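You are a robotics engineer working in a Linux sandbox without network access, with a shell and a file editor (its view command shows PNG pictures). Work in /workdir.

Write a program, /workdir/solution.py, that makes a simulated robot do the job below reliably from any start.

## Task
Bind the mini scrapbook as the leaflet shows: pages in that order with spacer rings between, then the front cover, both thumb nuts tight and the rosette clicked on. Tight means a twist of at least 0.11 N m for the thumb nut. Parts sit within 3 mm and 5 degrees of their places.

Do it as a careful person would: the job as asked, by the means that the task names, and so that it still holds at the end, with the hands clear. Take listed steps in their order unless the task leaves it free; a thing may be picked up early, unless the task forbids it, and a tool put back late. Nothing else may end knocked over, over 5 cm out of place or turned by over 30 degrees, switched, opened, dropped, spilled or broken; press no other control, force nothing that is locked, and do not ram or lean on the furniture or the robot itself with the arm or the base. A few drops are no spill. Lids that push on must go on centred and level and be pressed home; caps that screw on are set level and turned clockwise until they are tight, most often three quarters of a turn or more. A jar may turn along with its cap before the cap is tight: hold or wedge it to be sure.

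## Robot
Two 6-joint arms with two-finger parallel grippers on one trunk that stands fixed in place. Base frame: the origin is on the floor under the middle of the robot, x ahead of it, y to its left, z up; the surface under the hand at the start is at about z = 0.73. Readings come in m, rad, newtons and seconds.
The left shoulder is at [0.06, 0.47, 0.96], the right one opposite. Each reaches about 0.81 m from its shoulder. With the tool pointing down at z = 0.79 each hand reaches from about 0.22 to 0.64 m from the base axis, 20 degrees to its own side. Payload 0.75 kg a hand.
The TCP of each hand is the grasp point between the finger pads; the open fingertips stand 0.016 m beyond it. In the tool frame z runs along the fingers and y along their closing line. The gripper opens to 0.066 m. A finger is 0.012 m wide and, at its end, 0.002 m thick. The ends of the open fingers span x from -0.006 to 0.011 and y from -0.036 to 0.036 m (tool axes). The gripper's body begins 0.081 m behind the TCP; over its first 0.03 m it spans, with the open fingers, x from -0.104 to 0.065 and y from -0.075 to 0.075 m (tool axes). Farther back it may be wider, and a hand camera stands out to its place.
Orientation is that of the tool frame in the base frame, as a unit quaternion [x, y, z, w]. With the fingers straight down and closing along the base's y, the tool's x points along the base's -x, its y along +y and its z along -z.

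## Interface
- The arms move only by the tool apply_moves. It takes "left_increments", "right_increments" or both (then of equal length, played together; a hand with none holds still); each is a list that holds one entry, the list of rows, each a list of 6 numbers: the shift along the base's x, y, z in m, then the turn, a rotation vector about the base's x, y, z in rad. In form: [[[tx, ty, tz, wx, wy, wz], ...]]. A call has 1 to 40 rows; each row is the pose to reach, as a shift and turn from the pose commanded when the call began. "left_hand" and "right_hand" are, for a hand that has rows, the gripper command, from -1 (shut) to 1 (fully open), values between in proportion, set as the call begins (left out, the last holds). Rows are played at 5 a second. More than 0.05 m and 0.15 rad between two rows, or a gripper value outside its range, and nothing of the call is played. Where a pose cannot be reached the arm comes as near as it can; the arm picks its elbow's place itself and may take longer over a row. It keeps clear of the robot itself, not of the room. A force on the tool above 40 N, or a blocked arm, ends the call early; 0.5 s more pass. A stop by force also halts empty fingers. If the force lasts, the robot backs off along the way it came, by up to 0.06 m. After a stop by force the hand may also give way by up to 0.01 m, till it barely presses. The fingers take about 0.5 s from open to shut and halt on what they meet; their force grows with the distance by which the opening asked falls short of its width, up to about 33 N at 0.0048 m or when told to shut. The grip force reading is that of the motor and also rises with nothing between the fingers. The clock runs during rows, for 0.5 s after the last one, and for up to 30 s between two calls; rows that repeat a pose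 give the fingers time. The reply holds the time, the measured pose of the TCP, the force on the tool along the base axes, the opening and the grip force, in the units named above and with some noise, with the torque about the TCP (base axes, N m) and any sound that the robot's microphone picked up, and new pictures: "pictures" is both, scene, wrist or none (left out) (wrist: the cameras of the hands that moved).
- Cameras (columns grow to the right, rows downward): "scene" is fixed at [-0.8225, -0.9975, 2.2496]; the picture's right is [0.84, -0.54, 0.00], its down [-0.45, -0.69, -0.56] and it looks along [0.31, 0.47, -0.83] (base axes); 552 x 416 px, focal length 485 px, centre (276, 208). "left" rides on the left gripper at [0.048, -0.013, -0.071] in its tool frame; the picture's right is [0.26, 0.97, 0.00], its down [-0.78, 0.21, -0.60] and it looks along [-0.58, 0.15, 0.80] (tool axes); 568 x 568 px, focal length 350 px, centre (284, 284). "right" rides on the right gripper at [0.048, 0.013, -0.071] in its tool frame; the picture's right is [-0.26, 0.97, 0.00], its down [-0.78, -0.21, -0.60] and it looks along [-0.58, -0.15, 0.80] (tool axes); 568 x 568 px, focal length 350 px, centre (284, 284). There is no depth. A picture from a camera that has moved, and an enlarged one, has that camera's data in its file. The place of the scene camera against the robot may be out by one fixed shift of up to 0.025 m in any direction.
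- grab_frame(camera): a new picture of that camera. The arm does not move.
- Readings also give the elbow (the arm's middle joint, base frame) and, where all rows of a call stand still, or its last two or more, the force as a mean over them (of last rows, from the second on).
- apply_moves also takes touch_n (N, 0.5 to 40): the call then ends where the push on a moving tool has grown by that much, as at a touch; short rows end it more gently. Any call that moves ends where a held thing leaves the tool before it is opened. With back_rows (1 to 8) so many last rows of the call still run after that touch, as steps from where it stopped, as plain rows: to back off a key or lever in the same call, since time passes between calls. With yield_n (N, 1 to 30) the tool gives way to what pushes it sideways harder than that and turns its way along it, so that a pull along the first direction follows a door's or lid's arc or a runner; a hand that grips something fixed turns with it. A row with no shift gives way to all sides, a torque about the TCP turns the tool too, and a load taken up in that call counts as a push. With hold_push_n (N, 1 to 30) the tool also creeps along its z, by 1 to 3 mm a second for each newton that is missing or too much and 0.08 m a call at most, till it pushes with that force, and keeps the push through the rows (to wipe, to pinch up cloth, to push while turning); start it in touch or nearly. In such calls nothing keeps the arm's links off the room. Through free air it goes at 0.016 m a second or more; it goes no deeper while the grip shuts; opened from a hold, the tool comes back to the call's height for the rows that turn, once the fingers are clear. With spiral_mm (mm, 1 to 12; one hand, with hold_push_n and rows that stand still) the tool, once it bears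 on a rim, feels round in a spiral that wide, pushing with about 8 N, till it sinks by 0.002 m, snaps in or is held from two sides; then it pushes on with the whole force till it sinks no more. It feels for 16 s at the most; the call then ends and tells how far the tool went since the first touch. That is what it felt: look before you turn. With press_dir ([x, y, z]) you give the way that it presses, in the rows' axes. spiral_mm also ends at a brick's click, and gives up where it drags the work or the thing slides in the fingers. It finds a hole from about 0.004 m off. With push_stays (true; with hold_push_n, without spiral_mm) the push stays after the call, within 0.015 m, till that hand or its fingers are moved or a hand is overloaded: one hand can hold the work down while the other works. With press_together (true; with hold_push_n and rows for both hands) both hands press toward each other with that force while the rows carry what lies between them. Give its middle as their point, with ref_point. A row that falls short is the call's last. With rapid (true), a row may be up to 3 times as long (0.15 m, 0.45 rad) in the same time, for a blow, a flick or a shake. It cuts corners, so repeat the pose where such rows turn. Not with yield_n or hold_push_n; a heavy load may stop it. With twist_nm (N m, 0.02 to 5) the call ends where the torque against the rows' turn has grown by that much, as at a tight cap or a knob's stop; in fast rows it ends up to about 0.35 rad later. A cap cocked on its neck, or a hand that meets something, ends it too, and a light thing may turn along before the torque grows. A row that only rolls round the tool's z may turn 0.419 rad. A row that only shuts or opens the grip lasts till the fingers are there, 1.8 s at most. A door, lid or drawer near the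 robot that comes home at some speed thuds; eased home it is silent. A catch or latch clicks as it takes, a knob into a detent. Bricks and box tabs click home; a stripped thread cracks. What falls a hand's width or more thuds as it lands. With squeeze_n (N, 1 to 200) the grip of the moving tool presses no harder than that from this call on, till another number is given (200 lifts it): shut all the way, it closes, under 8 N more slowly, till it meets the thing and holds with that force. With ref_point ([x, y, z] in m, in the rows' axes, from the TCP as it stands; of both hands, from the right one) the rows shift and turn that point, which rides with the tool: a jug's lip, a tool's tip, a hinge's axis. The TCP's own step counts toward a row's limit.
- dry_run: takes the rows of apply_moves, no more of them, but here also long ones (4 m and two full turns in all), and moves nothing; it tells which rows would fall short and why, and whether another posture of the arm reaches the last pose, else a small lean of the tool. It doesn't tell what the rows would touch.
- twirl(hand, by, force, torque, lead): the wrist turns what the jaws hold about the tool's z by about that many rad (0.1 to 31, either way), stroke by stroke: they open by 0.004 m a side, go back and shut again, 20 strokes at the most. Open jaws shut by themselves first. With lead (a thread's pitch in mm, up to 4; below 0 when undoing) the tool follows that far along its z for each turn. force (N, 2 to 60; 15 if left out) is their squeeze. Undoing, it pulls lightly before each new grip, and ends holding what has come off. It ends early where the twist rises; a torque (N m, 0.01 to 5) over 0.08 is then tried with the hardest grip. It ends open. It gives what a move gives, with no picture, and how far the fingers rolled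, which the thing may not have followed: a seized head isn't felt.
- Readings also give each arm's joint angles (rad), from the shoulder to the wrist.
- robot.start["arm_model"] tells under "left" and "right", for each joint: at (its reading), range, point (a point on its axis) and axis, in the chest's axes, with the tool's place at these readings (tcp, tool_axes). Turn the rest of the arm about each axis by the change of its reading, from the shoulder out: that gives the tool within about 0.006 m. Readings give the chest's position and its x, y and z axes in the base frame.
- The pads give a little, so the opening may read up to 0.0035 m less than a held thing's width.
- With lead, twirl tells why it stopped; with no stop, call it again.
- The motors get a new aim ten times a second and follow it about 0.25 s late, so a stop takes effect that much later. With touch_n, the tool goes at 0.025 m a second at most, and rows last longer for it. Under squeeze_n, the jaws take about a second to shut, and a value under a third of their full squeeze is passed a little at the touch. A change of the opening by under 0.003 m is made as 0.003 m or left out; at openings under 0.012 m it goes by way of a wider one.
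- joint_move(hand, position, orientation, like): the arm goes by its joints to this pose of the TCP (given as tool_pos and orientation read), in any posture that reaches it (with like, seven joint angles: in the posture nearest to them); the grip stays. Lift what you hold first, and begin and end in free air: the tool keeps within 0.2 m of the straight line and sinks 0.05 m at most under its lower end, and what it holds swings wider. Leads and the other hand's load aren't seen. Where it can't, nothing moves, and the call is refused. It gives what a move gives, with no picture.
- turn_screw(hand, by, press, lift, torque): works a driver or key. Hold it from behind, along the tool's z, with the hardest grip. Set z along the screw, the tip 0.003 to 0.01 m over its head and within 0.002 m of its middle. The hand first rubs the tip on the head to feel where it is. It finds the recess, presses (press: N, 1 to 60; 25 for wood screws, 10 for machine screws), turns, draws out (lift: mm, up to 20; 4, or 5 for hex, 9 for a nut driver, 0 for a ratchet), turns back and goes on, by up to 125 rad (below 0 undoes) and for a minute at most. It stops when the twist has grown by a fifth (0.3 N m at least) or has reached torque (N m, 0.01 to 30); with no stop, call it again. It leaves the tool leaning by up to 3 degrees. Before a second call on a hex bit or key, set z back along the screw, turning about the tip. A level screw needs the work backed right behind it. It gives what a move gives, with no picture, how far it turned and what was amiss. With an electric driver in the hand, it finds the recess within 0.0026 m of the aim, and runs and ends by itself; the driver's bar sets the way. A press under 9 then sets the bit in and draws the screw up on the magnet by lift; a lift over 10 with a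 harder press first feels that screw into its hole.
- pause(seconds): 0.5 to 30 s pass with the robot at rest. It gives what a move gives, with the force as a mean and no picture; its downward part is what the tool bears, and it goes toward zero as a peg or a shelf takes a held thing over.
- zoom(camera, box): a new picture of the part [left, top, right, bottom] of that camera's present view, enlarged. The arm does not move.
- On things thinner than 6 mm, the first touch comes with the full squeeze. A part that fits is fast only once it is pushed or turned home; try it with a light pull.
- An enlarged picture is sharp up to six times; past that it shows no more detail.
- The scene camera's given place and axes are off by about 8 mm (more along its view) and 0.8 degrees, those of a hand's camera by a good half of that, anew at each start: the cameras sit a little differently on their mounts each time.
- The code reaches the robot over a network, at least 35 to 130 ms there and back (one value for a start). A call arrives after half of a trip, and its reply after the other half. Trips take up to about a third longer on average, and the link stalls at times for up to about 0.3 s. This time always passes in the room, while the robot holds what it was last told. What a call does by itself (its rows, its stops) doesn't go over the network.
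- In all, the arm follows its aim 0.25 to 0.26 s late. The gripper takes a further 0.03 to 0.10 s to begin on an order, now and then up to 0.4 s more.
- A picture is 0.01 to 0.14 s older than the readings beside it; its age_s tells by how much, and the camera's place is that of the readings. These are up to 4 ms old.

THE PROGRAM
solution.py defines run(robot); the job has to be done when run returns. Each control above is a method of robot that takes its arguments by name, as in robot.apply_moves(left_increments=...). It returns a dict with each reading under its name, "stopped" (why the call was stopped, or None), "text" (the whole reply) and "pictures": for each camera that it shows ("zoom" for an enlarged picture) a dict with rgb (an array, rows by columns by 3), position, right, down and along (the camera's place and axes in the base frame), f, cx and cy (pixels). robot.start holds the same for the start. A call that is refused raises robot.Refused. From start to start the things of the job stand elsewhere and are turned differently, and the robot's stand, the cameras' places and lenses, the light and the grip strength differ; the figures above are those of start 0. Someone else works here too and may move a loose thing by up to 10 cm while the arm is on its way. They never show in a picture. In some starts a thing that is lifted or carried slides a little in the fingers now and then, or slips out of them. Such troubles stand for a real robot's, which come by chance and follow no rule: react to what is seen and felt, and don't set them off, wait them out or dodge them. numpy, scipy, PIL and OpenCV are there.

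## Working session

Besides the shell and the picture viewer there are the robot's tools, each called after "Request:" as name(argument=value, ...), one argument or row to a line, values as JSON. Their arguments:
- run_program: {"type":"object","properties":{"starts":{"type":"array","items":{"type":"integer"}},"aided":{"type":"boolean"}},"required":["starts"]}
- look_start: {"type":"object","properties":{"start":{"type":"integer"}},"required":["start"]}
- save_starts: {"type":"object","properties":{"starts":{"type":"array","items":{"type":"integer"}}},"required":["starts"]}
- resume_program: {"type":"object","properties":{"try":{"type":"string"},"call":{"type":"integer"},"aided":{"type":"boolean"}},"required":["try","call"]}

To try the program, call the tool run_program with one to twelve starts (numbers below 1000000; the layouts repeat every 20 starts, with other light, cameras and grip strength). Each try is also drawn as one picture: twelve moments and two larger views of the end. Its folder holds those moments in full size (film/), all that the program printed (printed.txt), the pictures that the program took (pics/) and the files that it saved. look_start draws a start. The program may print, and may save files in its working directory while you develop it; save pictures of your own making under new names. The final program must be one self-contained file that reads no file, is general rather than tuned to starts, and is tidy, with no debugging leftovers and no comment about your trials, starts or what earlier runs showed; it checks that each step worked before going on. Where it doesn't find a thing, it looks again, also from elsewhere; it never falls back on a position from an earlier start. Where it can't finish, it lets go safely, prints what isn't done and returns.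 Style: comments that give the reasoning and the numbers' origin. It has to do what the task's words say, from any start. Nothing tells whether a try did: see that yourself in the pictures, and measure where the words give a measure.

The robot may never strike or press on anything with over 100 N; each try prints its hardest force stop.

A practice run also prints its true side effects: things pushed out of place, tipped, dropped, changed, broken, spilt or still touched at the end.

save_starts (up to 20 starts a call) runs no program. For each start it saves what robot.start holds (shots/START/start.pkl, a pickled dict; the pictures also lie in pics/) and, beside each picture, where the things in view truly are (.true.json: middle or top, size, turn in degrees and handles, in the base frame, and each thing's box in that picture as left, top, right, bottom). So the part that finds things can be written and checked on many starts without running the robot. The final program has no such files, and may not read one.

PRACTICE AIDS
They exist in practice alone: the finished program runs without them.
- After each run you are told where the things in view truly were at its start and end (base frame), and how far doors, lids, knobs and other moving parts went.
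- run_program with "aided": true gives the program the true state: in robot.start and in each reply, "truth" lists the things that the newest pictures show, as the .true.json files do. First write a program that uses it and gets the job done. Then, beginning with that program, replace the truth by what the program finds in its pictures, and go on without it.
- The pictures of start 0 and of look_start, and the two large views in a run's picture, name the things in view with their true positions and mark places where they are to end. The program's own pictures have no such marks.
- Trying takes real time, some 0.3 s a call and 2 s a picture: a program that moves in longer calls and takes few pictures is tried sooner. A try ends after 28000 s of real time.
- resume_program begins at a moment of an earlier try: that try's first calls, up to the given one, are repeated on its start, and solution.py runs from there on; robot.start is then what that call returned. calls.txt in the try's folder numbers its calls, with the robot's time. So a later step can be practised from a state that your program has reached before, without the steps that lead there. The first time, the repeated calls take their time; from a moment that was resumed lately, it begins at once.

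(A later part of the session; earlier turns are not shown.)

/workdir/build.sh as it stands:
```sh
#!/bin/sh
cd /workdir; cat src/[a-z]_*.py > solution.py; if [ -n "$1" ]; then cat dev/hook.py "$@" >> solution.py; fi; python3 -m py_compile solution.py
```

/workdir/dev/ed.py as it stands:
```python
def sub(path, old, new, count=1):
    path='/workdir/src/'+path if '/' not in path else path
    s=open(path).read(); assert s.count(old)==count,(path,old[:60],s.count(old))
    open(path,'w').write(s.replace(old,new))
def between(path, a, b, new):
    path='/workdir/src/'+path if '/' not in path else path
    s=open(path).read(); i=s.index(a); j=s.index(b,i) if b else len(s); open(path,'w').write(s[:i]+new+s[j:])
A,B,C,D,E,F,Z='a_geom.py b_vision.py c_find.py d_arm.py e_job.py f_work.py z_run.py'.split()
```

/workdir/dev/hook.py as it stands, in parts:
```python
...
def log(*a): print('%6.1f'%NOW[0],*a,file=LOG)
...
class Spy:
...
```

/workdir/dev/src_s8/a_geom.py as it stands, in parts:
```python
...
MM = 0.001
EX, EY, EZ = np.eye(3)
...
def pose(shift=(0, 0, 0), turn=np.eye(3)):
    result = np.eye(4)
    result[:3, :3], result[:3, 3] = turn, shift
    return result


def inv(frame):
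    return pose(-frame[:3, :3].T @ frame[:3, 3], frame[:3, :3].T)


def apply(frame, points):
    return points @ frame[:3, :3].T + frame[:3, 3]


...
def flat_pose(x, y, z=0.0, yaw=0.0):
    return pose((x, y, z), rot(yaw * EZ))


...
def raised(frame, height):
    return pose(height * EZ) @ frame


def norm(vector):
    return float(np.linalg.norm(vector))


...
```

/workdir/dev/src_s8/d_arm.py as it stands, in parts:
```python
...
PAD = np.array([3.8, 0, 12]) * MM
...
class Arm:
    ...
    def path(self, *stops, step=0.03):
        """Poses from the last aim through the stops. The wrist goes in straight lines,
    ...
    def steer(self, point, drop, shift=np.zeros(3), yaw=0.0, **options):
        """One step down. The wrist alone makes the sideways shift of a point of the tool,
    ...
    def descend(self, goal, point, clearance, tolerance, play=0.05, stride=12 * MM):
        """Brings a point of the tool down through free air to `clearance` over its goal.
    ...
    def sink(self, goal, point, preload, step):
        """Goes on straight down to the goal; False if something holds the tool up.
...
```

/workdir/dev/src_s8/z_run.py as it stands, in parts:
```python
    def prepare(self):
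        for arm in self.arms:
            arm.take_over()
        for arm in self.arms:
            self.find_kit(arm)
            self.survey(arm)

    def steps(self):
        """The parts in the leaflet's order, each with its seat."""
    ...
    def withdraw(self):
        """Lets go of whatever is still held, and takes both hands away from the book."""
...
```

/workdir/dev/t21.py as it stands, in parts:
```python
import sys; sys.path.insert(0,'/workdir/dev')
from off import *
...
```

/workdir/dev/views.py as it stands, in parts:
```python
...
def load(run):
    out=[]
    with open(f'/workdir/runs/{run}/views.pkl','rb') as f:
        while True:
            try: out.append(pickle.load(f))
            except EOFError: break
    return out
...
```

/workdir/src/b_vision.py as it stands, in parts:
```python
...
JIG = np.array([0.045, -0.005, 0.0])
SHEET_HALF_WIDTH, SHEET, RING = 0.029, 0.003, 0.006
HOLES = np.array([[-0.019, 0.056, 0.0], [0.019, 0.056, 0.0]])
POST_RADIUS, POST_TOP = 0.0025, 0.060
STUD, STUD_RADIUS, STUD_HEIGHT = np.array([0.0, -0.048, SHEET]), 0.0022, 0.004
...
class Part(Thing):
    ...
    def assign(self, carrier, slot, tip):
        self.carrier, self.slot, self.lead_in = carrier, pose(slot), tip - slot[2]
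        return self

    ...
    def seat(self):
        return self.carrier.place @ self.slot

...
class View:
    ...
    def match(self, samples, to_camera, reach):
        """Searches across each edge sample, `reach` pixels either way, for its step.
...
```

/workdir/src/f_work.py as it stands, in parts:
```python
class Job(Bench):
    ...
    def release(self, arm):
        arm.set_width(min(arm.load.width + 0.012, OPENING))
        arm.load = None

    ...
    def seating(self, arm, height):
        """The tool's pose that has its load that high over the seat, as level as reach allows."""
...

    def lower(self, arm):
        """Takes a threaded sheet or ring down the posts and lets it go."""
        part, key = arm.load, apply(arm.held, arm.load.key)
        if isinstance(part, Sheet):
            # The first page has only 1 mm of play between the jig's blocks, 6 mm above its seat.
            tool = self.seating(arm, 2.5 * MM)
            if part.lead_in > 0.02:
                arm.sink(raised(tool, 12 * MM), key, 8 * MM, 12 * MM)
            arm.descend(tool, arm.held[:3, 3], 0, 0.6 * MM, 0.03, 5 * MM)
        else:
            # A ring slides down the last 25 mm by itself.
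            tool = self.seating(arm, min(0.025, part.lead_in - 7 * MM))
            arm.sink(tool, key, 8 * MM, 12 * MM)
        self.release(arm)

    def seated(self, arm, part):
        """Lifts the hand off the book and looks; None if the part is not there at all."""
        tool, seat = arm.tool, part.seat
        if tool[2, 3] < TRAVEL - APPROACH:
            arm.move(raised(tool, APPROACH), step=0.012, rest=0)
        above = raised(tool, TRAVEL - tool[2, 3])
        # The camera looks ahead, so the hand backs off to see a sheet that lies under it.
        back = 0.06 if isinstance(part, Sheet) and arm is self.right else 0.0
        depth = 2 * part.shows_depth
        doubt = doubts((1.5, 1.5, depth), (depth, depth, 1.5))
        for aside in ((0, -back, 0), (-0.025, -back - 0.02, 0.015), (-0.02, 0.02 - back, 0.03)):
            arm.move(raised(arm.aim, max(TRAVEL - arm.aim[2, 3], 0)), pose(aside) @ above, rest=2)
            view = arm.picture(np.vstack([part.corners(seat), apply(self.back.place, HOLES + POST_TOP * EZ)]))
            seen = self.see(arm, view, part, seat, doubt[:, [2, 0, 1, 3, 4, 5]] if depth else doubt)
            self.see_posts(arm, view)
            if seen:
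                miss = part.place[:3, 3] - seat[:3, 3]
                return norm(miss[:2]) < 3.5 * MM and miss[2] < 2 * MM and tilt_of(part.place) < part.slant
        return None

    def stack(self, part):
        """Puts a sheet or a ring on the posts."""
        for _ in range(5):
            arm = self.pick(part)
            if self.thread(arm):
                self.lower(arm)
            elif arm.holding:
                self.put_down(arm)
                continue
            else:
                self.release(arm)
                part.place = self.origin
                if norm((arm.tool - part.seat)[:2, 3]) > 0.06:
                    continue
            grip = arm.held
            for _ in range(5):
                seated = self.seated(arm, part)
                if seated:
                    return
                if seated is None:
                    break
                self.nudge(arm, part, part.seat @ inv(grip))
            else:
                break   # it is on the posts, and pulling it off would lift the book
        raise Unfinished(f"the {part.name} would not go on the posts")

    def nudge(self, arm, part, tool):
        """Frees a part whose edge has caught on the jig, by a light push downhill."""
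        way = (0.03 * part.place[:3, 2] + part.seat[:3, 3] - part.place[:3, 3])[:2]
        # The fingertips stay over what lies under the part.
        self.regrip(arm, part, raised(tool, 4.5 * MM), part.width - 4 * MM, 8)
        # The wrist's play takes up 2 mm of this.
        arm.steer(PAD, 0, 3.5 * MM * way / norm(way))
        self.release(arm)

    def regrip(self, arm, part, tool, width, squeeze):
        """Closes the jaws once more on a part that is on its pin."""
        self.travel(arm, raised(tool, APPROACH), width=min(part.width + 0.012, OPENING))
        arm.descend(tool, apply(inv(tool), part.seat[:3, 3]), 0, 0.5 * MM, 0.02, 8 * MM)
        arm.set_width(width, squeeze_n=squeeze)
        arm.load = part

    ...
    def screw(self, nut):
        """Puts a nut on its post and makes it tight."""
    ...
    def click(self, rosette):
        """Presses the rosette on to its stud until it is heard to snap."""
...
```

View /workdir/pics/a.png

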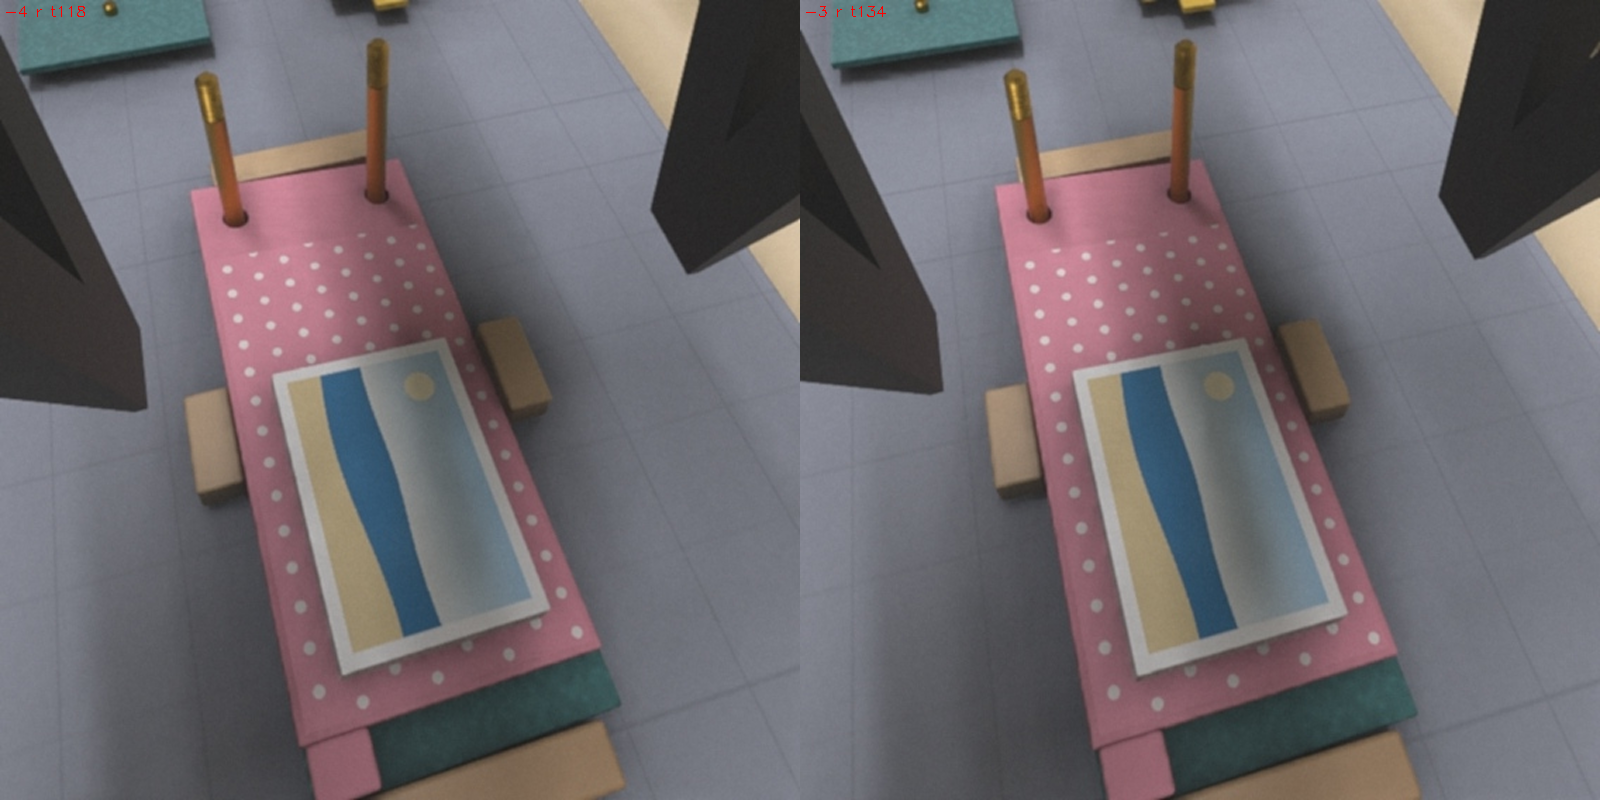

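```bash
cd /workdir && cat > /tmp/e.py <<'E'
import sys; sys.path.insert(0,'/workdir/dev')
from ed import *
between(F,'    def lower(','    def seated(','''    def berth(self, part):
        """Where to let a part go. The jig leaves a sheet 1 mm all round, but only half of
        that at its tab, so it goes a little toward the posts and is turned to meet them."""
        if not isinstance(part, Sheet):
            return part.seat
        x, y, _ = apply(self.back.place, part.key) - JIG
        return flat_pose(JIG[0], JIG[1] + 0.6 * MM, part.seat[2, 3], np.arctan2(-x, y))

    def lower(self, arm):
        """Takes a threaded sheet or ring down the posts and lets it go."""
        part, key = arm.load, apply(arm.held, arm.load.key)
        if isinstance(part, Sheet):
            tool = self.berth(part) @ inv(part.seat) @ self.seating(arm, 2.5 * MM)
            if part.lead_in > 0.02:
                arm.sink(raised(tool, 12 * MM), key, 8 * MM, 12 * MM)
            arm.descend(tool, arm.held[:3, 3], 0, 0.6 * MM, 0.03, 5 * MM)
        else:
            # A ring slides down the last 25 mm by itself.
            arm.sink(self.seating(arm, min(0.025, part.lead_in - 7 * MM)), key, 8 * MM, 12 * MM)
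        self.release(arm)

''')
between(F,'    def nudge(','    def regrip(','''    def nudge(self, arm, part, grip):
        """Frees a part that has caught on the jig by a light push downhill. A page that leans
        sideways may as well hang by its tab, so it is pushed toward the posts too."""
        x, y = part.place[:2, 2]
        way = np.array([x, y + abs(x)])
        # The fingertips stay over what lies under the part.
        self.regrip(arm, part, raised(self.berth(part), 4.5 * MM) @ grip, part.width - 4 * MM, 8)
        # The wrist's play takes up 2 mm of the push.
        arm.steer(PAD, 0, 4.5 * MM * way / norm(way))
        self.release(arm)

''')
sub(F,'''            grip = arm.held
''','''            grip = inv(arm.held)
''')
sub(F,'self.nudge(arm, part, part.seat @ inv(grip))','self.nudge(arm, part, grip)')
E
python3 /tmp/e.py
cat > dev/x10.py <<'E'
def run(robot):
    import os
    robot=Spy(robot,2400); job=Job(robot); k=-1
    s=int(os.getcwd().split('start')[-1])
    try:
        job.prepare()
        if s<20:
            cover=job.sheets[-1]; job.stack(cover.assign(job.back,SHEET*EZ,POST_TOP))
            job.stud.place=cover.seat@pose(STUD)
            try: job.click(job.rosette.assign(job.stud,0*EZ,STUD_HEIGHT))
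            except Exception: log(traceback.format_exc()); print(traceback.format_exc()[-200:])
            for nut,hole in zip(job.nuts,HOLES[::-1]): job.screw(nut.assign(job.back,hole+.051*EZ,POST_TOP))
        else:
            b=job.berth
            def berth(part):
                job.berth=b; return pose(-2.5*MM*EY)@b(part)
            job.berth=berth
            for k,part in enumerate(job.steps()):
                job.stack(part); break
    except Exception: log(traceback.format_exc()); print(traceback.format_exc()[-200:])
    job.withdraw()
E
./build.sh dev/x10.py && python3 -c "import solution"
```

```text
(no output)
```

Request:
run_program(
  starts=[0,1,6,15,18,30,31,29],
  aided=true,
)

```text
start 0: the program ran to its end; ended at 547 s after 324 calls; force stops 0; side effects: none; picture: runs/032_start0/film.png
truly, at the start (base frame, m): photo page middle [0.433, -0.22, 0.759], turned -90.0 degrees; spacer ring middle [0.333, 0.3, 0.757], turned -90.0 degrees; spacer ring middle [0.333, -0.34, 0.757], turned -90.0 degrees; photo page middle [0.533, 0.17, 0.759], turned -90.0 degrees; spacer ring middle [0.383, 0.3, 0.757], turned -90.0 degrees; spacer ring middle [0.383, -0.34, 0.757], turned -90.0 degrees; photo page middle [0.333, -0.22, 0.759], turned -90.0 degrees; spacer ring middle [0.433, -0.34, 0.757], turned -90.0 degrees; photo page middle [0.333, 0.17, 0.759], turned -90.0 degrees; spacer ring middle [0.483, -0.34, 0.757], turned -90.0 degrees; photo page middle [0.533, -0.22, 0.759], turned -90.0 degrees; spacer ring middle [0.533, -0.34, 0.757], turned -90.0 degrees; front cover middle [0.433, 0.17, 0.758], turned -90.0 degrees; thumb nut middle [0.358, 0.045, 0.753], turned 90.0 degrees; thumb nut middle [0.34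, -0.013, 0.753], turned 114.0 degrees; snap rosette middle [0.358, -0.082, 0.757], turned 90.0 degrees
truly, at the end (base frame, m): photo page middle [0.433, -0.22, 0.759], turned -90.0 degrees; spacer ring middle [0.333, -0.34, 0.757], turned -90.0 degrees; photo page middle [0.533, 0.17, 0.759], turned -90.0 degrees; spacer ring middle [0.383, -0.34, 0.757], turned -90.0 degrees; photo page middle [0.333, -0.22, 0.759], turned -90.0 degrees; spacer ring middle [0.433, -0.34, 0.757], turned -90.0 degrees; photo page middle [0.333, 0.17, 0.759], turned -90.0 degrees; spacer ring middle [0.483, -0.34, 0.757], turned -90.0 degrees; photo page middle [0.533, -0.22, 0.759], turned -90.0 degrees; spacer ring middle [0.533, -0.34, 0.757], turned -90.0 degrees; front cover middle [0.478, -0.025, 0.754], turned -90.0 degrees; thumb nut middle [0.46, 0.031, 0.804], turned 100.0 degrees; thumb nut middle [0.498, 0.031, 0.804], turned 122.0 degrees; snap rosette middle [0.478, -0.073, 0.763], turned 88.0 degrees; binding board middle [0.433, -0.02, 0.744], turned -90.0 degrees; back cover middle [0.478, -0.025, 0.778], turned -91.0 degrees

start 1: the program ran to its end; ended at 465 s after 275 calls; force stops 0; side effects: none; picture: runs/032_start1/film.png
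truly, at the start (base frame, m): photo page middle [0.383, -0.27, 0.759], turned -90.0 degrees; spacer ring middle [0.283, -0.39, 0.757], turned -90.0 degrees; photo page middle [0.483, 0.12, 0.759], turned -90.0 degrees; spacer ring middle [0.333, -0.39, 0.757], turned -90.0 degrees; photo page middle [0.283, -0.27, 0.759], turned -90.0 degrees; spacer ring middle [0.383, 0.25, 0.757], turned -90.0 degrees; spacer ring middle [0.383, -0.39, 0.757], turned -90.0 degrees; photo page middle [0.283, 0.12, 0.759], turned -90.0 degrees; spacer ring middle [0.433, 0.25, 0.757], turned -90.0 degrees; spacer ring middle [0.433, -0.39, 0.757], turned -90.0 degrees; photo page middle [0.483, -0.27, 0.759], turned -90.0 degrees; spacer ring middle [0.483, -0.39, 0.757], turned -90.0 degrees; front cover middle [0.383, 0.12, 0.758], turned -90.0 degrees; thumb nut middle [0.308, -0.005, 0.753], turned 90.0 degrees; snap rosette middle [0.29, -0.14, 0.757], turned -81.0 degrees; back cover middle [0.428, -0.075, 0.778], turned -90.0 degrees
truly, at the end (base frame, m): photo page middle [0.383, -0.27, 0.759], turned -90.0 degrees; spacer ring middle [0.283, -0.39, 0.757], turned -90.0 degrees; photo page middle [0.483, 0.12, 0.759], turned -90.0 degrees; spacer ring middle [0.333, -0.39, 0.757], turned -90.0 degrees; photo page middle [0.283, -0.27, 0.759], turned -90.0 degrees; spacer ring middle [0.383, -0.39, 0.757], turned -90.0 degrees; photo page middle [0.283, 0.12, 0.759], turned -90.0 degrees; spacer ring middle [0.433, -0.39, 0.757], turned -90.0 degrees; photo page middle [0.483, -0.27, 0.759], turned -90.0 degrees; spacer ring middle [0.483, -0.39, 0.757], turned -90.0 degrees; front cover middle [0.428, -0.075, 0.754], turned -91.0 degrees; thumb nut middle [0.41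, -0.019, 0.804], turned 64.0 degrees; thumb nut middle [0.448, -0.019, 0.804], turned 61.0 degrees; binding board middle [0.383, -0.07, 0.744], turned -90.0 degrees; back cover middle [0.428, -0.075, 0.778], turned -91.0 degrees; pink baby t-shirt middle [0.61, -0.616, 0.752], its own corners (two of the hem, then the upper outer ends) [[0.657, -0.643, 0.732], [0.597, -0.673, 0.732], [0.562, -0.645, 0.731], [0.688, -0.549, 0.731]], the middle of its top edge [0.581, -0.623, 0.76], 28% lying open

start 6: the program ran to its end; ended at 740 s after 497 calls; force stops 0; side effects: none; picture: runs/032_start6/film.png
truly, at the start (base frame, m): photo page middle [0.483, -0.27, 0.759], turned -90.0 degrees; spacer ring middle [0.383, 0.25, 0.757], turned -90.0 degrees; spacer ring middle [0.383, -0.39, 0.757], turned -90.0 degrees; photo page middle [0.583, 0.12, 0.759], turned -90.0 degrees; spacer ring middle [0.433, -0.39, 0.757], turned -90.0 degrees; photo page middle [0.383, -0.27, 0.759], turned -90.0 degrees; spacer ring middle [0.483, -0.39, 0.757], turned -90.0 degrees; photo page middle [0.383, 0.12, 0.759], turned -90.0 degrees; spacer ring middle [0.533, 0.25, 0.757], turned -90.0 degrees; spacer ring middle [0.533, -0.39, 0.757], turned -90.0 degrees; photo page middle [0.583, -0.27, 0.759], turned -90.0 degrees; spacer ring middle [0.583, 0.25, 0.757], turned -90.0 degrees; spacer ring middle [0.583, -0.39, 0.757], turned -90.0 degrees; front cover middle [0.483, 0.12, 0.758], turned -90.0 degrees; thumb nut middle [0.391, 0.008, 0.753], turned 1.0 degrees; thumb nut middle [0.408, -0.065, 0.753], turned 90.0 degrees
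truly, at the end (base frame, m): photo page middle [0.483, -0.269, 0.759], turned -90.0 degrees; spacer ring middle [0.383, -0.39, 0.757], turned -90.0 degrees; photo page middle [0.583, 0.121, 0.759], turned -90.0 degrees; spacer ring middle [0.433, -0.39, 0.757], turned -90.0 degrees; photo page middle [0.383, -0.269, 0.759], turned -90.0 degrees; spacer ring middle [0.483, -0.39, 0.757], turned -90.0 degrees; photo page middle [0.383, 0.121, 0.759], turned -90.0 degrees; spacer ring middle [0.533, -0.39, 0.757], turned -90.0 degrees; photo page middle [0.583, -0.269, 0.759], turned -90.0 degrees; spacer ring middle [0.583, -0.39, 0.757], turned -90.0 degrees; front cover middle [0.533, -0.043, 0.763], turned -87.0 degrees; thumb nut middle [0.546, -0.019, 0.768], turned -29.0 degrees; thumb nut middle [0.549, 0.015, 0.817], turned 45.0 degrees; snap rosette middle [0.536, -0.091, 0.772], turned 92.0 degrees; binding board middle [0.483, -0.07, 0.744], turned -90.0 degrees; back cover middle [0.533, -0.042, 0.787], turned -87.0 degrees
                                     ~^^^^^^^^^^^^^
  File "solution.py", line 1683, in screw
    raise Unfinished("a thumb nut would not come tight")
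sol.Unfinished: a thumb nut would not come tight

start 15: the program ran to its end; ended at 697 s after 392 calls; force stops 0; side effects: none; picture: runs/032_start15/film.png
truly, at the start (base frame, m): photo page middle [0.483, -0.219, 0.759], turned -90.0 degrees; spacer ring middle [0.383, 0.3, 0.757], turned -90.0 degrees; spacer ring middle [0.383, -0.34, 0.757], turned -90.0 degrees; photo page middle [0.583, 0.171, 0.759], turned -90.0 degrees; spacer ring middle [0.433, 0.3, 0.757], turned -90.0 degrees; spacer ring middle [0.433, -0.34, 0.757], turned -90.0 degrees; photo page middle [0.383, -0.219, 0.759], turned -90.0 degrees; spacer ring middle [0.483, -0.34, 0.757], turned -90.0 degrees; photo page middle [0.383, 0.171, 0.759], turned -90.0 degrees; spacer ring middle [0.533, -0.34, 0.757], turned -90.0 degrees; photo page middle [0.583, -0.219, 0.759], turned -90.0 degrees; spacer ring middle [0.583, -0.34, 0.757], turned -90.0 degrees; front cover middle [0.483, 0.17, 0.758], turned -90.0 degrees; thumb nut middle [0.408, 0.045, 0.753], turned 90.0 degrees; thumb nut middle [0.408, -0.015, 0.753], turned 90.0 degrees; snap rosette middle [0.392, -0.086, 0.757], turned -152.0 degrees
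truly, at the end (base frame, m): photo page middle [0.483, -0.219, 0.759], turned -90.0 degrees; spacer ring middle [0.383, -0.34, 0.757], turned -90.0 degrees; photo page middle [0.583, 0.171, 0.759], turned -90.0 degrees; spacer ring middle [0.433, -0.34, 0.757], turned -90.0 degrees; photo page middle [0.383, -0.219, 0.759], turned -90.0 degrees; spacer ring middle [0.483, -0.34, 0.757], turned -90.0 degrees; photo page middle [0.383, 0.171, 0.759], turned -90.0 degrees; spacer ring middle [0.533, -0.34, 0.757], turned -90.0 degrees; photo page middle [0.583, -0.219, 0.759], turned -90.0 degrees; spacer ring middle [0.583, -0.34, 0.757], turned -90.0 degrees; front cover middle [0.528, -0.025, 0.754], turned -90.0 degrees; thumb nut middle [0.51, 0.031, 0.804], turned 90.0 degrees; thumb nut middle [0.548, 0.031, 0.804], turned 96.0 degrees; binding board middle [0.483, -0.02, 0.744], turned -90.0 degrees; back cover middle [0.528, -0.025, 0.778], turned -90.0 degrees

start 18: the program ran to its end; ended at 488 s after 298 calls; force stops 0; side effects: none; picture: runs/032_start18/film.png
truly, at the start (base frame, m): photo page middle [0.433, -0.17, 0.759], turned -90.0 degrees; spacer ring middle [0.333, 0.35, 0.757], turned -90.0 degrees; spacer ring middle [0.333, -0.29, 0.757], turned -90.0 degrees; photo page middle [0.533, 0.22, 0.759], turned -90.0 degrees; spacer ring middle [0.383, 0.35, 0.757], turned -90.0 degrees; spacer ring middle [0.383, -0.29, 0.757], turned -90.0 degrees; photo page middle [0.333, -0.17, 0.759], turned -90.0 degrees; spacer ring middle [0.433, -0.29, 0.757], turned -90.0 degrees; photo page middle [0.333, 0.22, 0.759], turned -90.0 degrees; spacer ring middle [0.483, -0.29, 0.757], turned -90.0 degrees; photo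 page middle [0.533, -0.17, 0.759], turned -90.0 degrees; spacer ring middle [0.533, 0.35, 0.757], turned -90.0 degrees; spacer ring middle [0.533, -0.29, 0.757], turned -90.0 degrees; front cover middle [0.433, 0.22, 0.758], turned -90.0 degrees; thumb nut middle [0.358, 0.095, 0.753], turned 90.0 degrees; thumb nut middle [0.358, 0.035, 0.753], turned 90.0 degrees
truly, at the end (base frame, m): photo page middle [0.433, -0.17, 0.759], turned -90.0 degrees; spacer ring middle [0.333, -0.29, 0.757], turned -90.0 degrees; photo page middle [0.533, 0.22, 0.759], turned -90.0 degrees; spacer ring middle [0.383, -0.29, 0.757], turned -90.0 degrees; photo page middle [0.333, -0.17, 0.759], turned -90.0 degrees; spacer ring middle [0.433, -0.29, 0.757], turned -90.0 degrees; photo page middle [0.333, 0.22, 0.759], turned -90.0 degrees; spacer ring middle [0.483, -0.29, 0.757], turned -90.0 degrees; photo page middle [0.533, -0.17, 0.759], turned -90.0 degrees; spacer ring middle [0.533, -0.29, 0.757], turned -90.0 degrees; front cover middle [0.478, 0.025, 0.754], turned -91.0 degrees; thumb nut middle [0.46, 0.081, 0.804], turned 90.0 degrees; thumb nut middle [0.498, 0.081, 0.804], turned 102.0 degrees; snap rosette middle [0.478, -0.023, 0.763], turned 123.0 degrees; pink baby t-shirt middle [0.66, -0.516, 0.752], its own corners (two of the hem, then the upper outer ends) [[0.707, -0.543, 0.732], [0.647, -0.573, 0.732], [0.612, -0.545, 0.731], [0.738, -0.449, 0.731]], the middle of its top edge [0.631, -0.523, 0.76], 28% lying open; binding board middle [0.433, 0.03, 0.744], turned -90.0 degrees

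start 30: the program ran to its end; ended at 110 s after 93 calls; force stops 0; side effects: none; picture: runs/032_start30/film.png
truly, at the start (base frame, m): photo page middle [0.433, -0.27, 0.759], turned -90.0 degrees; spacer ring middle [0.333, 0.25, 0.757], turned -90.0 degrees; spacer ring middle [0.333, -0.39, 0.757], turned -90.0 degrees; photo page middle [0.533, 0.12, 0.759], turned -90.0 degrees; spacer ring middle [0.383, 0.25, 0.757], turned -90.0 degrees; spacer ring middle [0.383, -0.39, 0.757], turned -90.0 degrees; photo page middle [0.333, -0.27, 0.759], turned -90.0 degrees; spacer ring middle [0.433, 0.25, 0.757], turned -90.0 degrees; spacer ring middle [0.433, -0.39, 0.757], turned -90.0 degrees; photo page middle [0.333, 0.12, 0.759], turned -90.0 degrees; spacer ring middle [0.483, -0.39, 0.757], turned -90.0 degrees; photo page middle [0.533, -0.27, 0.759], turned -90.0 degrees; spacer ring middle [0.533, -0.39, 0.757], turned -90.0 degrees; front cover middle [0.433, 0.12, 0.758], turned -90.0 degrees; thumb nut middle [0.358, -0.005, 0.753], turned 90.0 degrees; thumb nut middle [0.358, -0.065, 0.753], turned 90.0 degrees
truly, at the end (base frame, m): photo page middle [0.478, -0.075, 0.755], turned -92.0 degrees; spacer ring middle [0.333, -0.39, 0.757], turned -90.0 degrees; photo page middle [0.533, 0.12, 0.759], turned -90.0 degrees; spacer ring middle [0.383, -0.39, 0.757], turned -90.0 degrees; photo page middle [0.333, -0.27, 0.759], turned -90.0 degrees; spacer ring middle [0.433, -0.39, 0.757], turned -90.0 degrees; photo page middle [0.333, 0.12, 0.759], turned -90.0 degrees; spacer ring middle [0.483, -0.39, 0.757], turned -90.0 degrees; photo page middle [0.533, -0.27, 0.759], turned -90.0 degrees; spacer ring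 middle [0.533, -0.39, 0.757], turned -90.0 degrees; front cover middle [0.433, 0.12, 0.758], turned -90.0 degrees; binding board middle [0.433, -0.07, 0.744], turned -90.0 degrees; back cover middle [0.478, -0.075, 0.778], turned -90.0 degrees; pink baby t-shirt middle [0.66, -0.616, 0.752], its own corners (two of the hem, then the upper outer ends) [[0.707, -0.643, 0.732], [0.647, -0.673, 0.732], [0.612, -0.645, 0.731], [0.738, -0.549, 0.731]], the middle of its top edge [0.631, -0.623, 0.76], 28% lying open

start 31: the program ran to its end; ended at 114 s after 92 calls; force stops 0; side effects: none; picture: runs/032_start31/film.png
truly, at the start (base frame, m): photo page middle [0.383, -0.27, 0.759], turned -90.0 degrees; spacer ring middle [0.283, 0.25, 0.757], turned -90.0 degrees; photo page middle [0.483, 0.12, 0.759], turned -90.0 degrees; spacer ring middle [0.333, 0.25, 0.757], turned -90.0 degrees; spacer ring middle [0.333, -0.39, 0.757], turned -90.0 degrees; photo page middle [0.283, -0.27, 0.759], turned -90.0 degrees; spacer ring middle [0.383, 0.25, 0.757], turned -90.0 degrees; spacer ring middle [0.383, -0.39, 0.757], turned -90.0 degrees; photo page middle [0.283, 0.12, 0.759], turned -90.0 degrees; spacer ring middle [0.433, 0.25, 0.757], turned -90.0 degrees; spacer ring middle [0.433, -0.39, 0.757], turned -90.0 degrees; photo page middle [0.483, -0.27, 0.759], turned -90.0 degrees; spacer ring middle [0.483, -0.39, 0.757], turned -90.0 degrees; front cover middle [0.383, 0.12, 0.758], turned -90.0 degrees; thumb nut middle [0.308, -0.005, 0.753], turned 90.0 degrees; snap rosette middle [0.308, -0.132, 0.757], turned 90.0 degrees
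truly, at the end (base frame, m): photo page middle [0.428, -0.076, 0.755], turned -90.0 degrees; spacer ring middle [0.283, -0.39, 0.757], turned -90.0 degrees; photo page middle [0.483, 0.12, 0.759], turned -90.0 degrees; spacer ring middle [0.333, -0.39, 0.757], turned -90.0 degrees; photo page middle [0.283, -0.27, 0.759], turned -90.0 degrees; spacer ring middle [0.383, -0.39, 0.757], turned -90.0 degrees; photo page middle [0.283, 0.12, 0.759], turned -90.0 degrees; spacer ring middle [0.433, -0.39, 0.757], turned -90.0 degrees; photo page middle [0.483, -0.27, 0.759], turned -90.0 degrees; spacer ring middle [0.483, -0.39, 0.757], turned -90.0 degrees; front cover middle [0.383, 0.12, 0.758], turned -90.0 degrees; snap rosette middle [0.308, -0.132, 0.757], turned 90.0 degrees; binding board middle [0.383, -0.07, 0.744], turned -90.0 degrees; back cover middle [0.428, -0.075, 0.778], turned -90.0 degrees; pink baby t-shirt middle [0.61, -0.616, 0.752], its own corners (two of the hem, then the upper outer ends) [[0.657, -0.643, 0.732], [0.597, -0.673, 0.732], [0.562, -0.645, 0.731], [0.688, -0.549, 0.731]], the middle of its top edge [0.581, -0.623, 0.76], 28% lying open

start 29: the program ran to its end; ended at 109 s after 85 calls; force stops 0; side effects: none; picture: runs/032_start29/film.png
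truly, at the start (base frame, m): photo page middle [0.483, -0.269, 0.759], turned -90.0 degrees; spacer ring middle [0.383, 0.25, 0.757], turned -90.0 degrees; spacer ring middle [0.383, -0.39, 0.757], turned -90.0 degrees; photo page middle [0.583, 0.121, 0.759], turned -90.0 degrees; spacer ring middle [0.433, 0.25, 0.757], turned -90.0 degrees; spacer ring middle [0.433, -0.39, 0.757], turned -90.0 degrees; photo page middle [0.383, -0.269, 0.759], turned -90.0 degrees; spacer ring middle [0.483, -0.39, 0.757], turned -90.0 degrees; photo page middle [0.383, 0.121, 0.759], turned -90.0 degrees; spacer ring middle [0.533, -0.39, 0.757], turned -90.0 degrees; photo page middle [0.583, -0.269, 0.759], turned -90.0 degrees; spacer ring middle [0.583, 0.25, 0.757], turned -90.0 degrees; spacer ring middle [0.583, -0.39, 0.757], turned -90.0 degrees; front cover middle [0.483, 0.12, 0.758], turned -90.0 degrees; thumb nut middle [0.408, -0.005, 0.753], turned 90.0 degrees; thumb nut middle [0.412, -0.052, 0.753], turned 166.0 degrees
truly, at the end (base frame, m): photo page middle [0.528, -0.076, 0.755], turned -90.0 degrees; spacer ring middle [0.383, -0.39, 0.757], turned -90.0 degrees; photo page middle [0.583, 0.121, 0.759], turned -90.0 degrees; spacer ring middle [0.433, -0.39, 0.757], turned -90.0 degrees; photo page middle [0.383, -0.269, 0.759], turned -90.0 degrees; spacer ring middle [0.483, -0.39, 0.757], turned -90.0 degrees; photo page middle [0.383, 0.121, 0.759], turned -90.0 degrees; spacer ring middle [0.533, -0.39, 0.757], turned -90.0 degrees; photo page middle [0.583, -0.269, 0.759], turned -90.0 degrees; spacer ring middle [0.583, -0.39, 0.757], turned -90.0 degrees; front cover middle [0.483, 0.12, 0.758], turned -90.0 degrees; binding board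 middle [0.483, -0.07, 0.744], turned -90.0 degrees; back cover middle [0.528, -0.075, 0.778], turned -90.0 degrees
```

```bash
cd /workdir
for s in 29 30 31; do echo "$s $(grep -B3 '< seated' runs/032_start$s/log.txt | grep -E 'see pink|< seated' | awk '/see/{sub(/.*page /,""); printf "%s ", $0} /seated/{printf "%s; ", $NF}')"; done; for s in 0 1 6 15 18; do echo "== $s"; grep -E '> (click|screw|stance|tighten|run_down|mount|put_down|search)|< (tighten|seated|thread)|snap' runs/032_start$s/log.txt | awk '{printf "%s%s%s%s ", int($1),$2,$3,($2=="<"?":"$4:"")}' | cut -c1-1500; echo; done
```

```text
29 0.90 [-0.6 -1.2 -0.9] 0.2 True; 
30 0.93 [-0.4 -0.2 -0.5] 0.1 True; 
31 0.90 [-0.  -1.1 -0.5] 0.2 True; 
== 0
92<thread:True 107<seated:True 107>click 107>mount 107>search 135<thread:True 137TEXTheard: 143<seated:True 143>screw 143>mount 143>search 172<thread:True 173>stance 180>run_down 308>tighten 325<tighten:True 330<seated:True 330>screw 330>mount 330>search 360<thread:True 361>stance 369>run_down 479>tighten 496<tighten:False 496>run_down 518>tighten 538<tighten:True 542<seated:True 

== 1
80<thread:True 98<seated:True 98>click 98>mount 98>search 128<thread:True 129TEXTheard: 135<seated:True 135>screw 135>mount 135>search 163<thread:True 164>stance 171>run_down 280>tighten 301<tighten:True 305<seated:True 305>screw 305>mount 305>search 332<thread:True 333>stance 341>run_down 436>tighten 456<tighten:True 460<seated:True 

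== 6
79<thread:True 100<seated:True 100>click 100>mount 100>search 127<thread:True 129TEXTheard: 134<seated:True 134>screw 134>mount 134>search 168<thread:True 169>stance 177>run_down 238>stance 271>stance 290>tighten 309>stance 338>stance 353<tighten:False 361<seated:None 361>mount 363>search 407<thread:True 409>stance 416>run_down 441>stance 472>stance 490>tighten 509>stance 532>stance 547<tighten:False 555<seated:None 555>mount 557>search 583<thread:True 584>stance 592>run_down 617>stance 650>stance 668>tighten 686>stance 711>stance 726<tighten:False 734<seated:None 

== 15
89<thread:True 111<seated:True 111>click 111>mount 111>search 140<thread:True 142TEXTheard: 147<seated:True 147>screw 147>mount 147>search 175<thread:True 176>stance 183>run_down 368>tighten 381<tighten:False 381>run_down 418>tighten 431<tighten:False 431>run_down 468>tighten 488<tighten:True 491<seated:True 491>screw 491>mount 491>search 522<thread:True 523>stance 530>run_down 670>tighten 688<tighten:True 692<seated:True 

== 18
81<thread:True 107<seated:True 107>click 107>mount 107>search 117>search 143<thread:True 145TEXTheard: 151<seated:True 151>screw 151>mount 151>search 179<thread:True 181>stance 188>run_down 301>tighten 329<tighten:True 333<seated:True 333>screw 333>mount 333>search 358<thread:True 359>stance 367>run_down 461>tighten 479<tighten:True 483<seated:True 
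```

```bash
cd /workdir && awk '$1>160 && $1<365' runs/032_start6/log.txt | grep -v -e PIC | cut -c1-170 | awk '!/ desc /{print} / desc /{l=$0} ' | head -90
```

```text
 160.8 TRUTH nut(546,-20,840|89|0)
 160.8    r see thumb nut 0.81 [ 0.  0. -0.] 0.3
 160.8    r see back cover 0.94 [-0.2 -0.1 -0. ] 0.0
 166.1    r sink 0.0 [ 0.2 -0.1  5.4] -0.2 [1.  0.2 3.3] w 16.6 lead -8.6 []
 167.0    r sink 1.3 [ 0.4 -0.1  2.7] -0.2 [4.6 3.9 2.8] w 16.6 lead -7.3 []
 167.8    r sink 1.6 [-0.  -0.2  1.1] -0.2 [1.3 1.  3.3] w 16.6 lead -6.9 []
 168.7    r sink 1.1 [-0.2 -0.1 -0.8] -0.2 [0.5 1.  3.4] w 16.6 lead -7.3 []
 168.7 < thread True
 168.7 > release right
 169.8   width 29.8 -> 30.0 force 0.2
 169.8 > stance right thumb nut
 177.5 > run_down right thumb nut 
 179.3  back 0.9 -1.5 z4.4 az 77 lean 28 w 27.8 g 0 tw -0.02 e [ -4 -17   0  14   1 -12] [(547, -19, 809, 89, 0)]
 182.3 turn 1.2 -0.3 z2.4 az 8 lean 28 w 16.3 g 9 tw 0.01 e [  7 -17  -3 -14  -1  13] [(549, -19, 814, 31, 0)]
 184.5  back -1.3 -0.6 z-1.2 az 77 lean 28 w 27.4 g 0 tw 0.04 e [ -2 -20 -10   9   4  -3] [(548, -19, 809, 31, 0)]
 187.8 turn -0.5 -0.6 z-1.1 az 8 lean 28 w 16.3 g 10 tw -0.04 e [  3 -16 -13  -3   3  -4] [(549, -19, 812, -14, 0)]
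 190.2  back -1.0 -0.6 z1.6 az 77 lean 28 w 28.1 g 0 tw 0.04 e [ -2 -19  -2  12  -5 -11] [(548, -19, 809, -14, 0)]
 193.2 turn -1.1 -0.3 z-1.2 az 9 lean 28 w 16.3 g 9 tw 0.00 e [  6 -17  -8 -17  -2  17] [(548, -19, 811, -58, 0)]
 195.6  back 1.0 -0.9 z4.0 az 77 lean 28 w 28.1 g 0 tw -0.01 e [ -3 -17  -1   9   0  -9] [(548, -19, 809, -58, 0)]
 198.6 turn 0.1 -0.7 z-0.6 az 8 lean 28 w 16.3 g 9 tw -0.05 e [  6 -17 -10 -12   1  11] [(549, -19, 814, -104, 0)]
 201.2  back 1.8 -2.1 z5.2 az 77 lean 28 w 27.4 g 0 tw 0.04 e [ -4 -18   8  15  -1 -14] [(548, -19, 808, -104, 0)]
 204.6 turn 0.7 0.1 z-0.1 az 8 lean 28 w 16.3 g 8 tw -0.04 e [  5 -18  -6 -10   2   6] [(547, -19, 810, -150, 1)]
 207.0  back -0.4 -0.3 z-0.1 az 77 lean 28 w 27.4 g 0 tw 0.05 e [ -3 -19  -4  12   3  -7] [(548, -19, 808, -150, 0)]
 210.0 turn -0.5 -0.7 z-1.6 az 9 lean 28 w 16.3 g 8 tw 0.03 e [  7 -17 -10 -15   0  14] [(549, -19, 813, 166, 1)]
 212.4  back -1.7 1.0 z-2.0 az 77 lean 28 w 28.1 g 0 tw 0.00 e [ -3 -16 -14  10   4  -6] [(548, -19, 808, 167, 0)]
 215.6 turn 0.1 2.4 z2.9 az 9 lean 29 w 16.3 g 7 tw -0.04 e [  1 -15  -4  -5   0   5] [(549, -16, 818, 122, 1)]
 217.8  back 1.4 -1.2 z5.6 az 77 lean 28 w 28.1 g 0 tw 0.02 e [ -5 -14   3  17  -1 -14] [(548, -19, 816, 123, 4)]
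 220.1 turn 0.6 -0.3 z-0.1 az 8 lean 29 w 28.1 g 0 tw -0.01 e [  3 -16  -9  -1   3   0] [(548, -19, 816, 123, 4)]
 222.3  back -0.9 0.8 z-2.2 az 77 lean 28 w 28.1 g 0 tw 0.03 e [ -3 -17  -8   9   4  -8] [(548, -19, 816, 123, 4)]
 225.4 turn -0.7 -0.8 z-2.9 az 8 lean 28 w 13.3 g 10 tw 0.03 e [  5 -15 -17  -9   7   6] [(548, -20, 822, 77, 6)]
 227.8  back -1.2 0.6 z-2.3 az 77 lean 28 w 28.1 g 0 tw 0.07 e [ -2 -16 -12   9   6  -7] [(549, -17, 816, 78, 4)]
 231.1 turn -0.0 0.2 z0.3 az 8 lean 28 w 12.9 g 8 tw -0.03 e [  4 -16  -7  -7  -1   3] [(551, -18, 827, 36, 8)]
 233.7  back 0.0 0.4 z-0.2 az 77 lean 28 w 28.1 g 0 tw 0.01 e [ -3 -19  -2  11  -1  -5] [(550, -15, 821, 36, 7)]
 237.3 turn 0.7 0.9 z0.4 az 8 lean 28 w 0.0 g 12 tw -0.04 e [  5 -19   0 -12  -1   9] [(550, -1, 818, 39, 5)]
 238.5   width 29.8 -> 30.0 force 0.1
 238.5 > stance right thumb nut
 248.6  back -0.1 0.2 z-0.9 az 77 lean 28 w 28.1 g 0 tw 0.02 e [ -4 -18  -9  12   5 -11] [(549, 15, 817, 45, 0)]
 252.2 turn -0.0 0.3 z-2.8 az 8 lean 28 w 0.0 g 17 tw -0.02 e [  5 -19  -7 -10   7   6] [(549, 15, 817, 45, 0)]
 254.6  back -0.9 -0.4 z-0.8 az 77 lean 28 w 28.1 g 0 tw 0.03 e [ -3 -18  -8  12   3 -12] [(549, 15, 817, 45, 0)]
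 258.1 turn -1.6 -1.2 z-5.7 az 9 lean 28 w 0.0 g 20 tw -0.07 e [  6 -19 -18 -13   9  10] [(549, 15, 817, 45, 0)]
 260.7  back -1.0 0.3 z-1.8 az 77 lean 28 w 28.1 g 0 tw -0.03 e [  0 -18 -14   0   6   1] [(549, 15, 817, 45, 0)]
 264.3 turn -1.6 -1.4 z-5.2 az 8 lean 28 w 0.0 g 18 tw -0.03 e [  5 -20 -17  -8   6   1] [(549, 15, 817, 45, 0)]
 266.7  back 0.6 -1.2 z2.4 az 77 lean 28 w 28.1 g 0 tw 0.04 e [ -1 -19   0   7   1  -8] [(549, 15, 817, 45, 0)]
 270.1 turn -0.0 0.6 z0.1 az 9 lean 28 w 0.0 g 19 tw -0.03 e [  4 -16 -13  -6   7   4] [(549, 15, 817, 45, 0)]
 271.3   width 29.8 -> 30.0 force 0.0
 271.3 > stance right thumb nut
 281.0  back -0.2 0.5 z-1.7 az 77 lean 28 w 28.1 g 0 tw 0.02 e [ -5 -20 -12  13   7 -10] [(549, 15, 817, 45, 0)]
 284.9 turn 0.8 0.1 z-0.9 az 8 lean 28 w 0.0 g 19 tw -0.00 e [  5 -23  -1  -7   1   4] [(549, 15, 817, 45, 0)]
 287.2  back -1.6 0.2 z-3.8 az 77 lean 28 w 28.1 g 0 tw -0.00 e [ -2 -21 -18  10  10  -8] [(549, 15, 817, 45, 0)]
 290.8 turn -1.5 0.7 z-3.6 az 8 lean 28 w 0.0 g 20 tw -0.02 e [  4 -21 -11  -9   6   5] [(549, 15, 817, 45, 0)]
 290.8 > tighten right thumb nut
 293.4  back -2.6 1.0 z0.3 az 54 lean 22 w 28.1 g 0 tw -0.00 e [ -2 -18 -10   4  -3  -5] [(549, 15, 817, 45, 0)]
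 295.8 turn -0.4 -1.1 z-0.4 az 31 lean 22 w 0.0 g 25 tw -0.01 e [  6 -16 -18  -6   8   6] [(549, 15, 817, 45, 0)]
 297.8  back -1.8 1.6 z-0.9 az 54 lean 22 w 28.1 g 0 tw 0.03 e [ -3 -18 -14   3   4  -6] [(549, 15, 817, 45, 0)]
 300.1 turn -0.9 -1.6 z-2.3 az 31 lean 22 w 0.0 g 26 tw -0.00 e [  4 -19 -18   2   5   0] [(549, 15, 817, 45, 0)]
 302.1  back -2.1 1.4 z-2.9 az 55 lean 22 w 28.1 g 0 tw 0.05 e [ -3 -19 -20   5   8  -1] [(549, 15, 817, 45, 0)]
 304.0 turn -0.2 -0.6 z-0.4 az 31 lean 22 w 0.0 g 26 tw -0.02 e [  4 -18 -14  -2   2   6] [(549, 15, 817, 45, 0)]
 306.0  back -1.9 1.2 z-0.8 az 54 lean 22 w 28.1 g 0 tw -0.03 e [ -2 -17 -18   2   4  -5] [(549, 15, 817, 45, 0)]
 308.0 turn 1.2 -0.7 z0.7 az 31 lean 23 w 0.0 g 26 tw 0.02 e [  5 -19 -10  -5   4   6] [(549, 15, 817, 45, 0)]
 309.2   width 29.8 -> 30.0 force 0.0
 309.2 > stance right thumb nut
 323.4  back 0.1 0.3 z4.7 az 54 lean 24 w 28.1 g 0 tw 0.01 e [ -2 -13 -14   6   1  -3] [(549, 15, 817, 45, 0)]
 325.3 turn 2.1 -0.3 z5.2 az 31 lean 24 w 0.0 g 26 tw -0.03 e [  5 -14  -7  -4   0  10] [(549, 15, 817, 45, 0)]
 327.3  back 1.5 -0.0 z3.9 az 54 lean 24 w 28.1 g 0 tw -0.00 e [ -3 -14  -9   7   1  -2] [(549, 15, 817, 45, 0)]
 329.3 turn 1.0 -0.8 z2.2 az 31 lean 24 w 0.0 g 25 tw -0.01 e [  7 -14 -11 -12   1  12] [(549, 15, 817, 45, 0)]
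 331.3  back -0.7 0.5 z0.6 az 54 lean 24 w 28.1 g 0 tw -0.01 e [ -3 -15 -13   9   5 -10] [(549, 15, 817, 45, 0)]
 333.5 turn 0.2 -1.1 z-1.2 az 31 lean 24 w 0.0 g 26 tw 0.00 e [  6 -15 -18  -5   8   6] [(549, 15, 817, 45, 0)]
 335.5  back -1.1 0.5 z-0.2 az 54 lean 24 w 28.1 g 0 tw 0.03 e [ -2 -15 -14   5   5  -5] [(549, 15, 817, 45, 0)]
 337.4 turn 0.6 -0.3 z-0.9 az 31 lean 24 w 0.0 g 26 tw 0.01 e [  5 -13 -22  -5  14   6] [(549, 15, 817, 45, 0)]
 338.6   width 29.8 -> 30.0 force 0.0
 338.6 > stance right thumb nut
 347.0  back -1.0 1.0 z-2.8 az 54 lean 23 w 28.1 g 0 tw 0.02 e [ -3 -18 -21   8  10  -6] [(549, 15, 817, 45, 0)]
 349.0 turn 0.7 -0.3 z-1.7 az 31 lean 23 w 0.0 g 26 tw -0.00 e [  6 -18 -15  -6   8   7] [(549, 15, 817, 45, 0)]
 351.1  back -0.4 0.5 z-0.6 az 54 lean 23 w 28.1 g 0 tw 0.00 e [ -1 -17 -15   4   1  -4] [(549, 15, 817, 45, 0)]
 353.1 turn 0.9 -0.3 z0.0 az 31 lean 23 w 0.0 g 25 tw -0.02 e [  4 -15 -17   1   9   2] [(549, 15, 817, 45, 0)]
 353.1 < tighten False
 354.2   width 29.8 -> 30.0 force 0.0
 354.2 > seated right thumb nut
 356.8 TRUTH cover(533,-43,763|-87|0) nut(549,15,817|45|0) rosette(536,-91,772|92|0) cover(533,-42,787|-87|0)
 356.8    r see thumb nut 0.00 [0. 0. 0.] 0.0
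 356.8    r see back cover 0.07 [-1.2  0.6 -0. ] 0.0
 358.9    r see thumb nut 0.00 [-0.  0.  0.] 0.0
 358.9    r see back cover 0.04 [-0.4 -0.7 -0. ] 0.0
 361.0    r see thumb nut 0.00 [-0.  0.  0.] 0.0
 361.0    r see back cover 0.00 [-0.  0.  0.] 0.0
 361.0 < seated None
 361.0 > mount thumb nut
 361.0 > pick thumb nut
 361.0 > plan thumb nut
 361.0   plan right lean 25 at [63.8 50.9 55.8] yaw 43
```

```bash
cd /workdir && cat > dev/lift.py <<'E'
import re,sys,ast,numpy as np
for run in sys.argv[1:]:
    rows=[]; cur=None; out=[]
    for l in open(f'/workdir/runs/{run}/log.txt'):
        if '> screw' in l: cur=[]; out.append(cur)
        m=re.match(r'\s*([\d.]+)\s+(back|turn) (\S+) (\S+) z(\S+) az (\S+) lean (\S+) w (\S+) g (\S+) tw (\S+) e \[(.*?)\] (\[.*\])',l)
        if m and cur is not None: cur.append((m[2],*map(float,m.groups()[2:10]),[int(x) for x in m[11].split()],ast.literal_eval(m[12])))
    for cur in out:
        L=[];S=[];T=[];n=0;dry=0
        for a,b in zip(cur,cur[1:]):
            if a[0]=='back' and b[0]=='turn' and a[-1] and len(a[-1])==len(b[-1]):
                if b[6]>20: dry+=1; continue
                k=int(np.argmax([abs((p[3]-q[3]+180)%360-180) for p,q in zip(a[-1],b[-1])]))
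                L.append(b[-1][k][2]-a[-1][k][2]); S.append(L[-1]-(b[3]-a[3])); T.append(((a[-1][k][3]-b[-1][k][3])%360,a[4]-b[4],b[5]))
        if L: print(run,'n',len(L),'dry',dry,'lean %.0f'%np.median([t[2] for t in T]),'sweep %.0f got %.0f'%(np.median([t[1] for t in T]),np.median([t[0] for t in T])),'slide %.1f+-%.1f'%(np.mean(S),np.std(S)),'lift',''.join(str(min(max(x,0),9)) for x in L))
E
python3 dev/lift.py 032_start0 032_start1 032_start6 032_start15 032_start18
```

```text
032_start0 n 29 dry 0 lean 16 sweep 91 got 90 slide 2.8+-1.8 lift 05015031122001233111012110000
032_start0 n 31 dry 0 lean 11 sweep 113 got 89 slide 1.8+-1.4 lift 0020010100010000000000010000000
032_start1 n 21 dry 1 lean 14 sweep 138 got 135 slide 2.9+-2.1 lift 001013100001000120000
032_start1 n 21 dry 1 lean 5 sweep 137 got 135 slide 1.8+-1.6 lift 000000000000000000000
032_start6 n 64 dry 3 lean 28 sweep 68 got 0 slide 1.0+-3.2 lift 5325259690000000000000000000000000000000000000000000000000000000
032_start15 n 56 dry 3 lean 28 sweep 68 got 45 slide 4.5+-2.7 lift 55333745554254834224044848223230411040144100012552600000
032_start15 n 29 dry 1 lean 23 sweep 91 got 90 slide 4.5+-2.5 lift 50365115303042343346412520000
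032_start18 n 23 dry 1 lean 12 sweep 137 got 135 slide 1.8+-1.4 lift 00010010010000001000001
032_start18 n 21 dry 0 lean 5 sweep 137 got 134 slide 1.3+-1.2 lift 000000000000000000100
```

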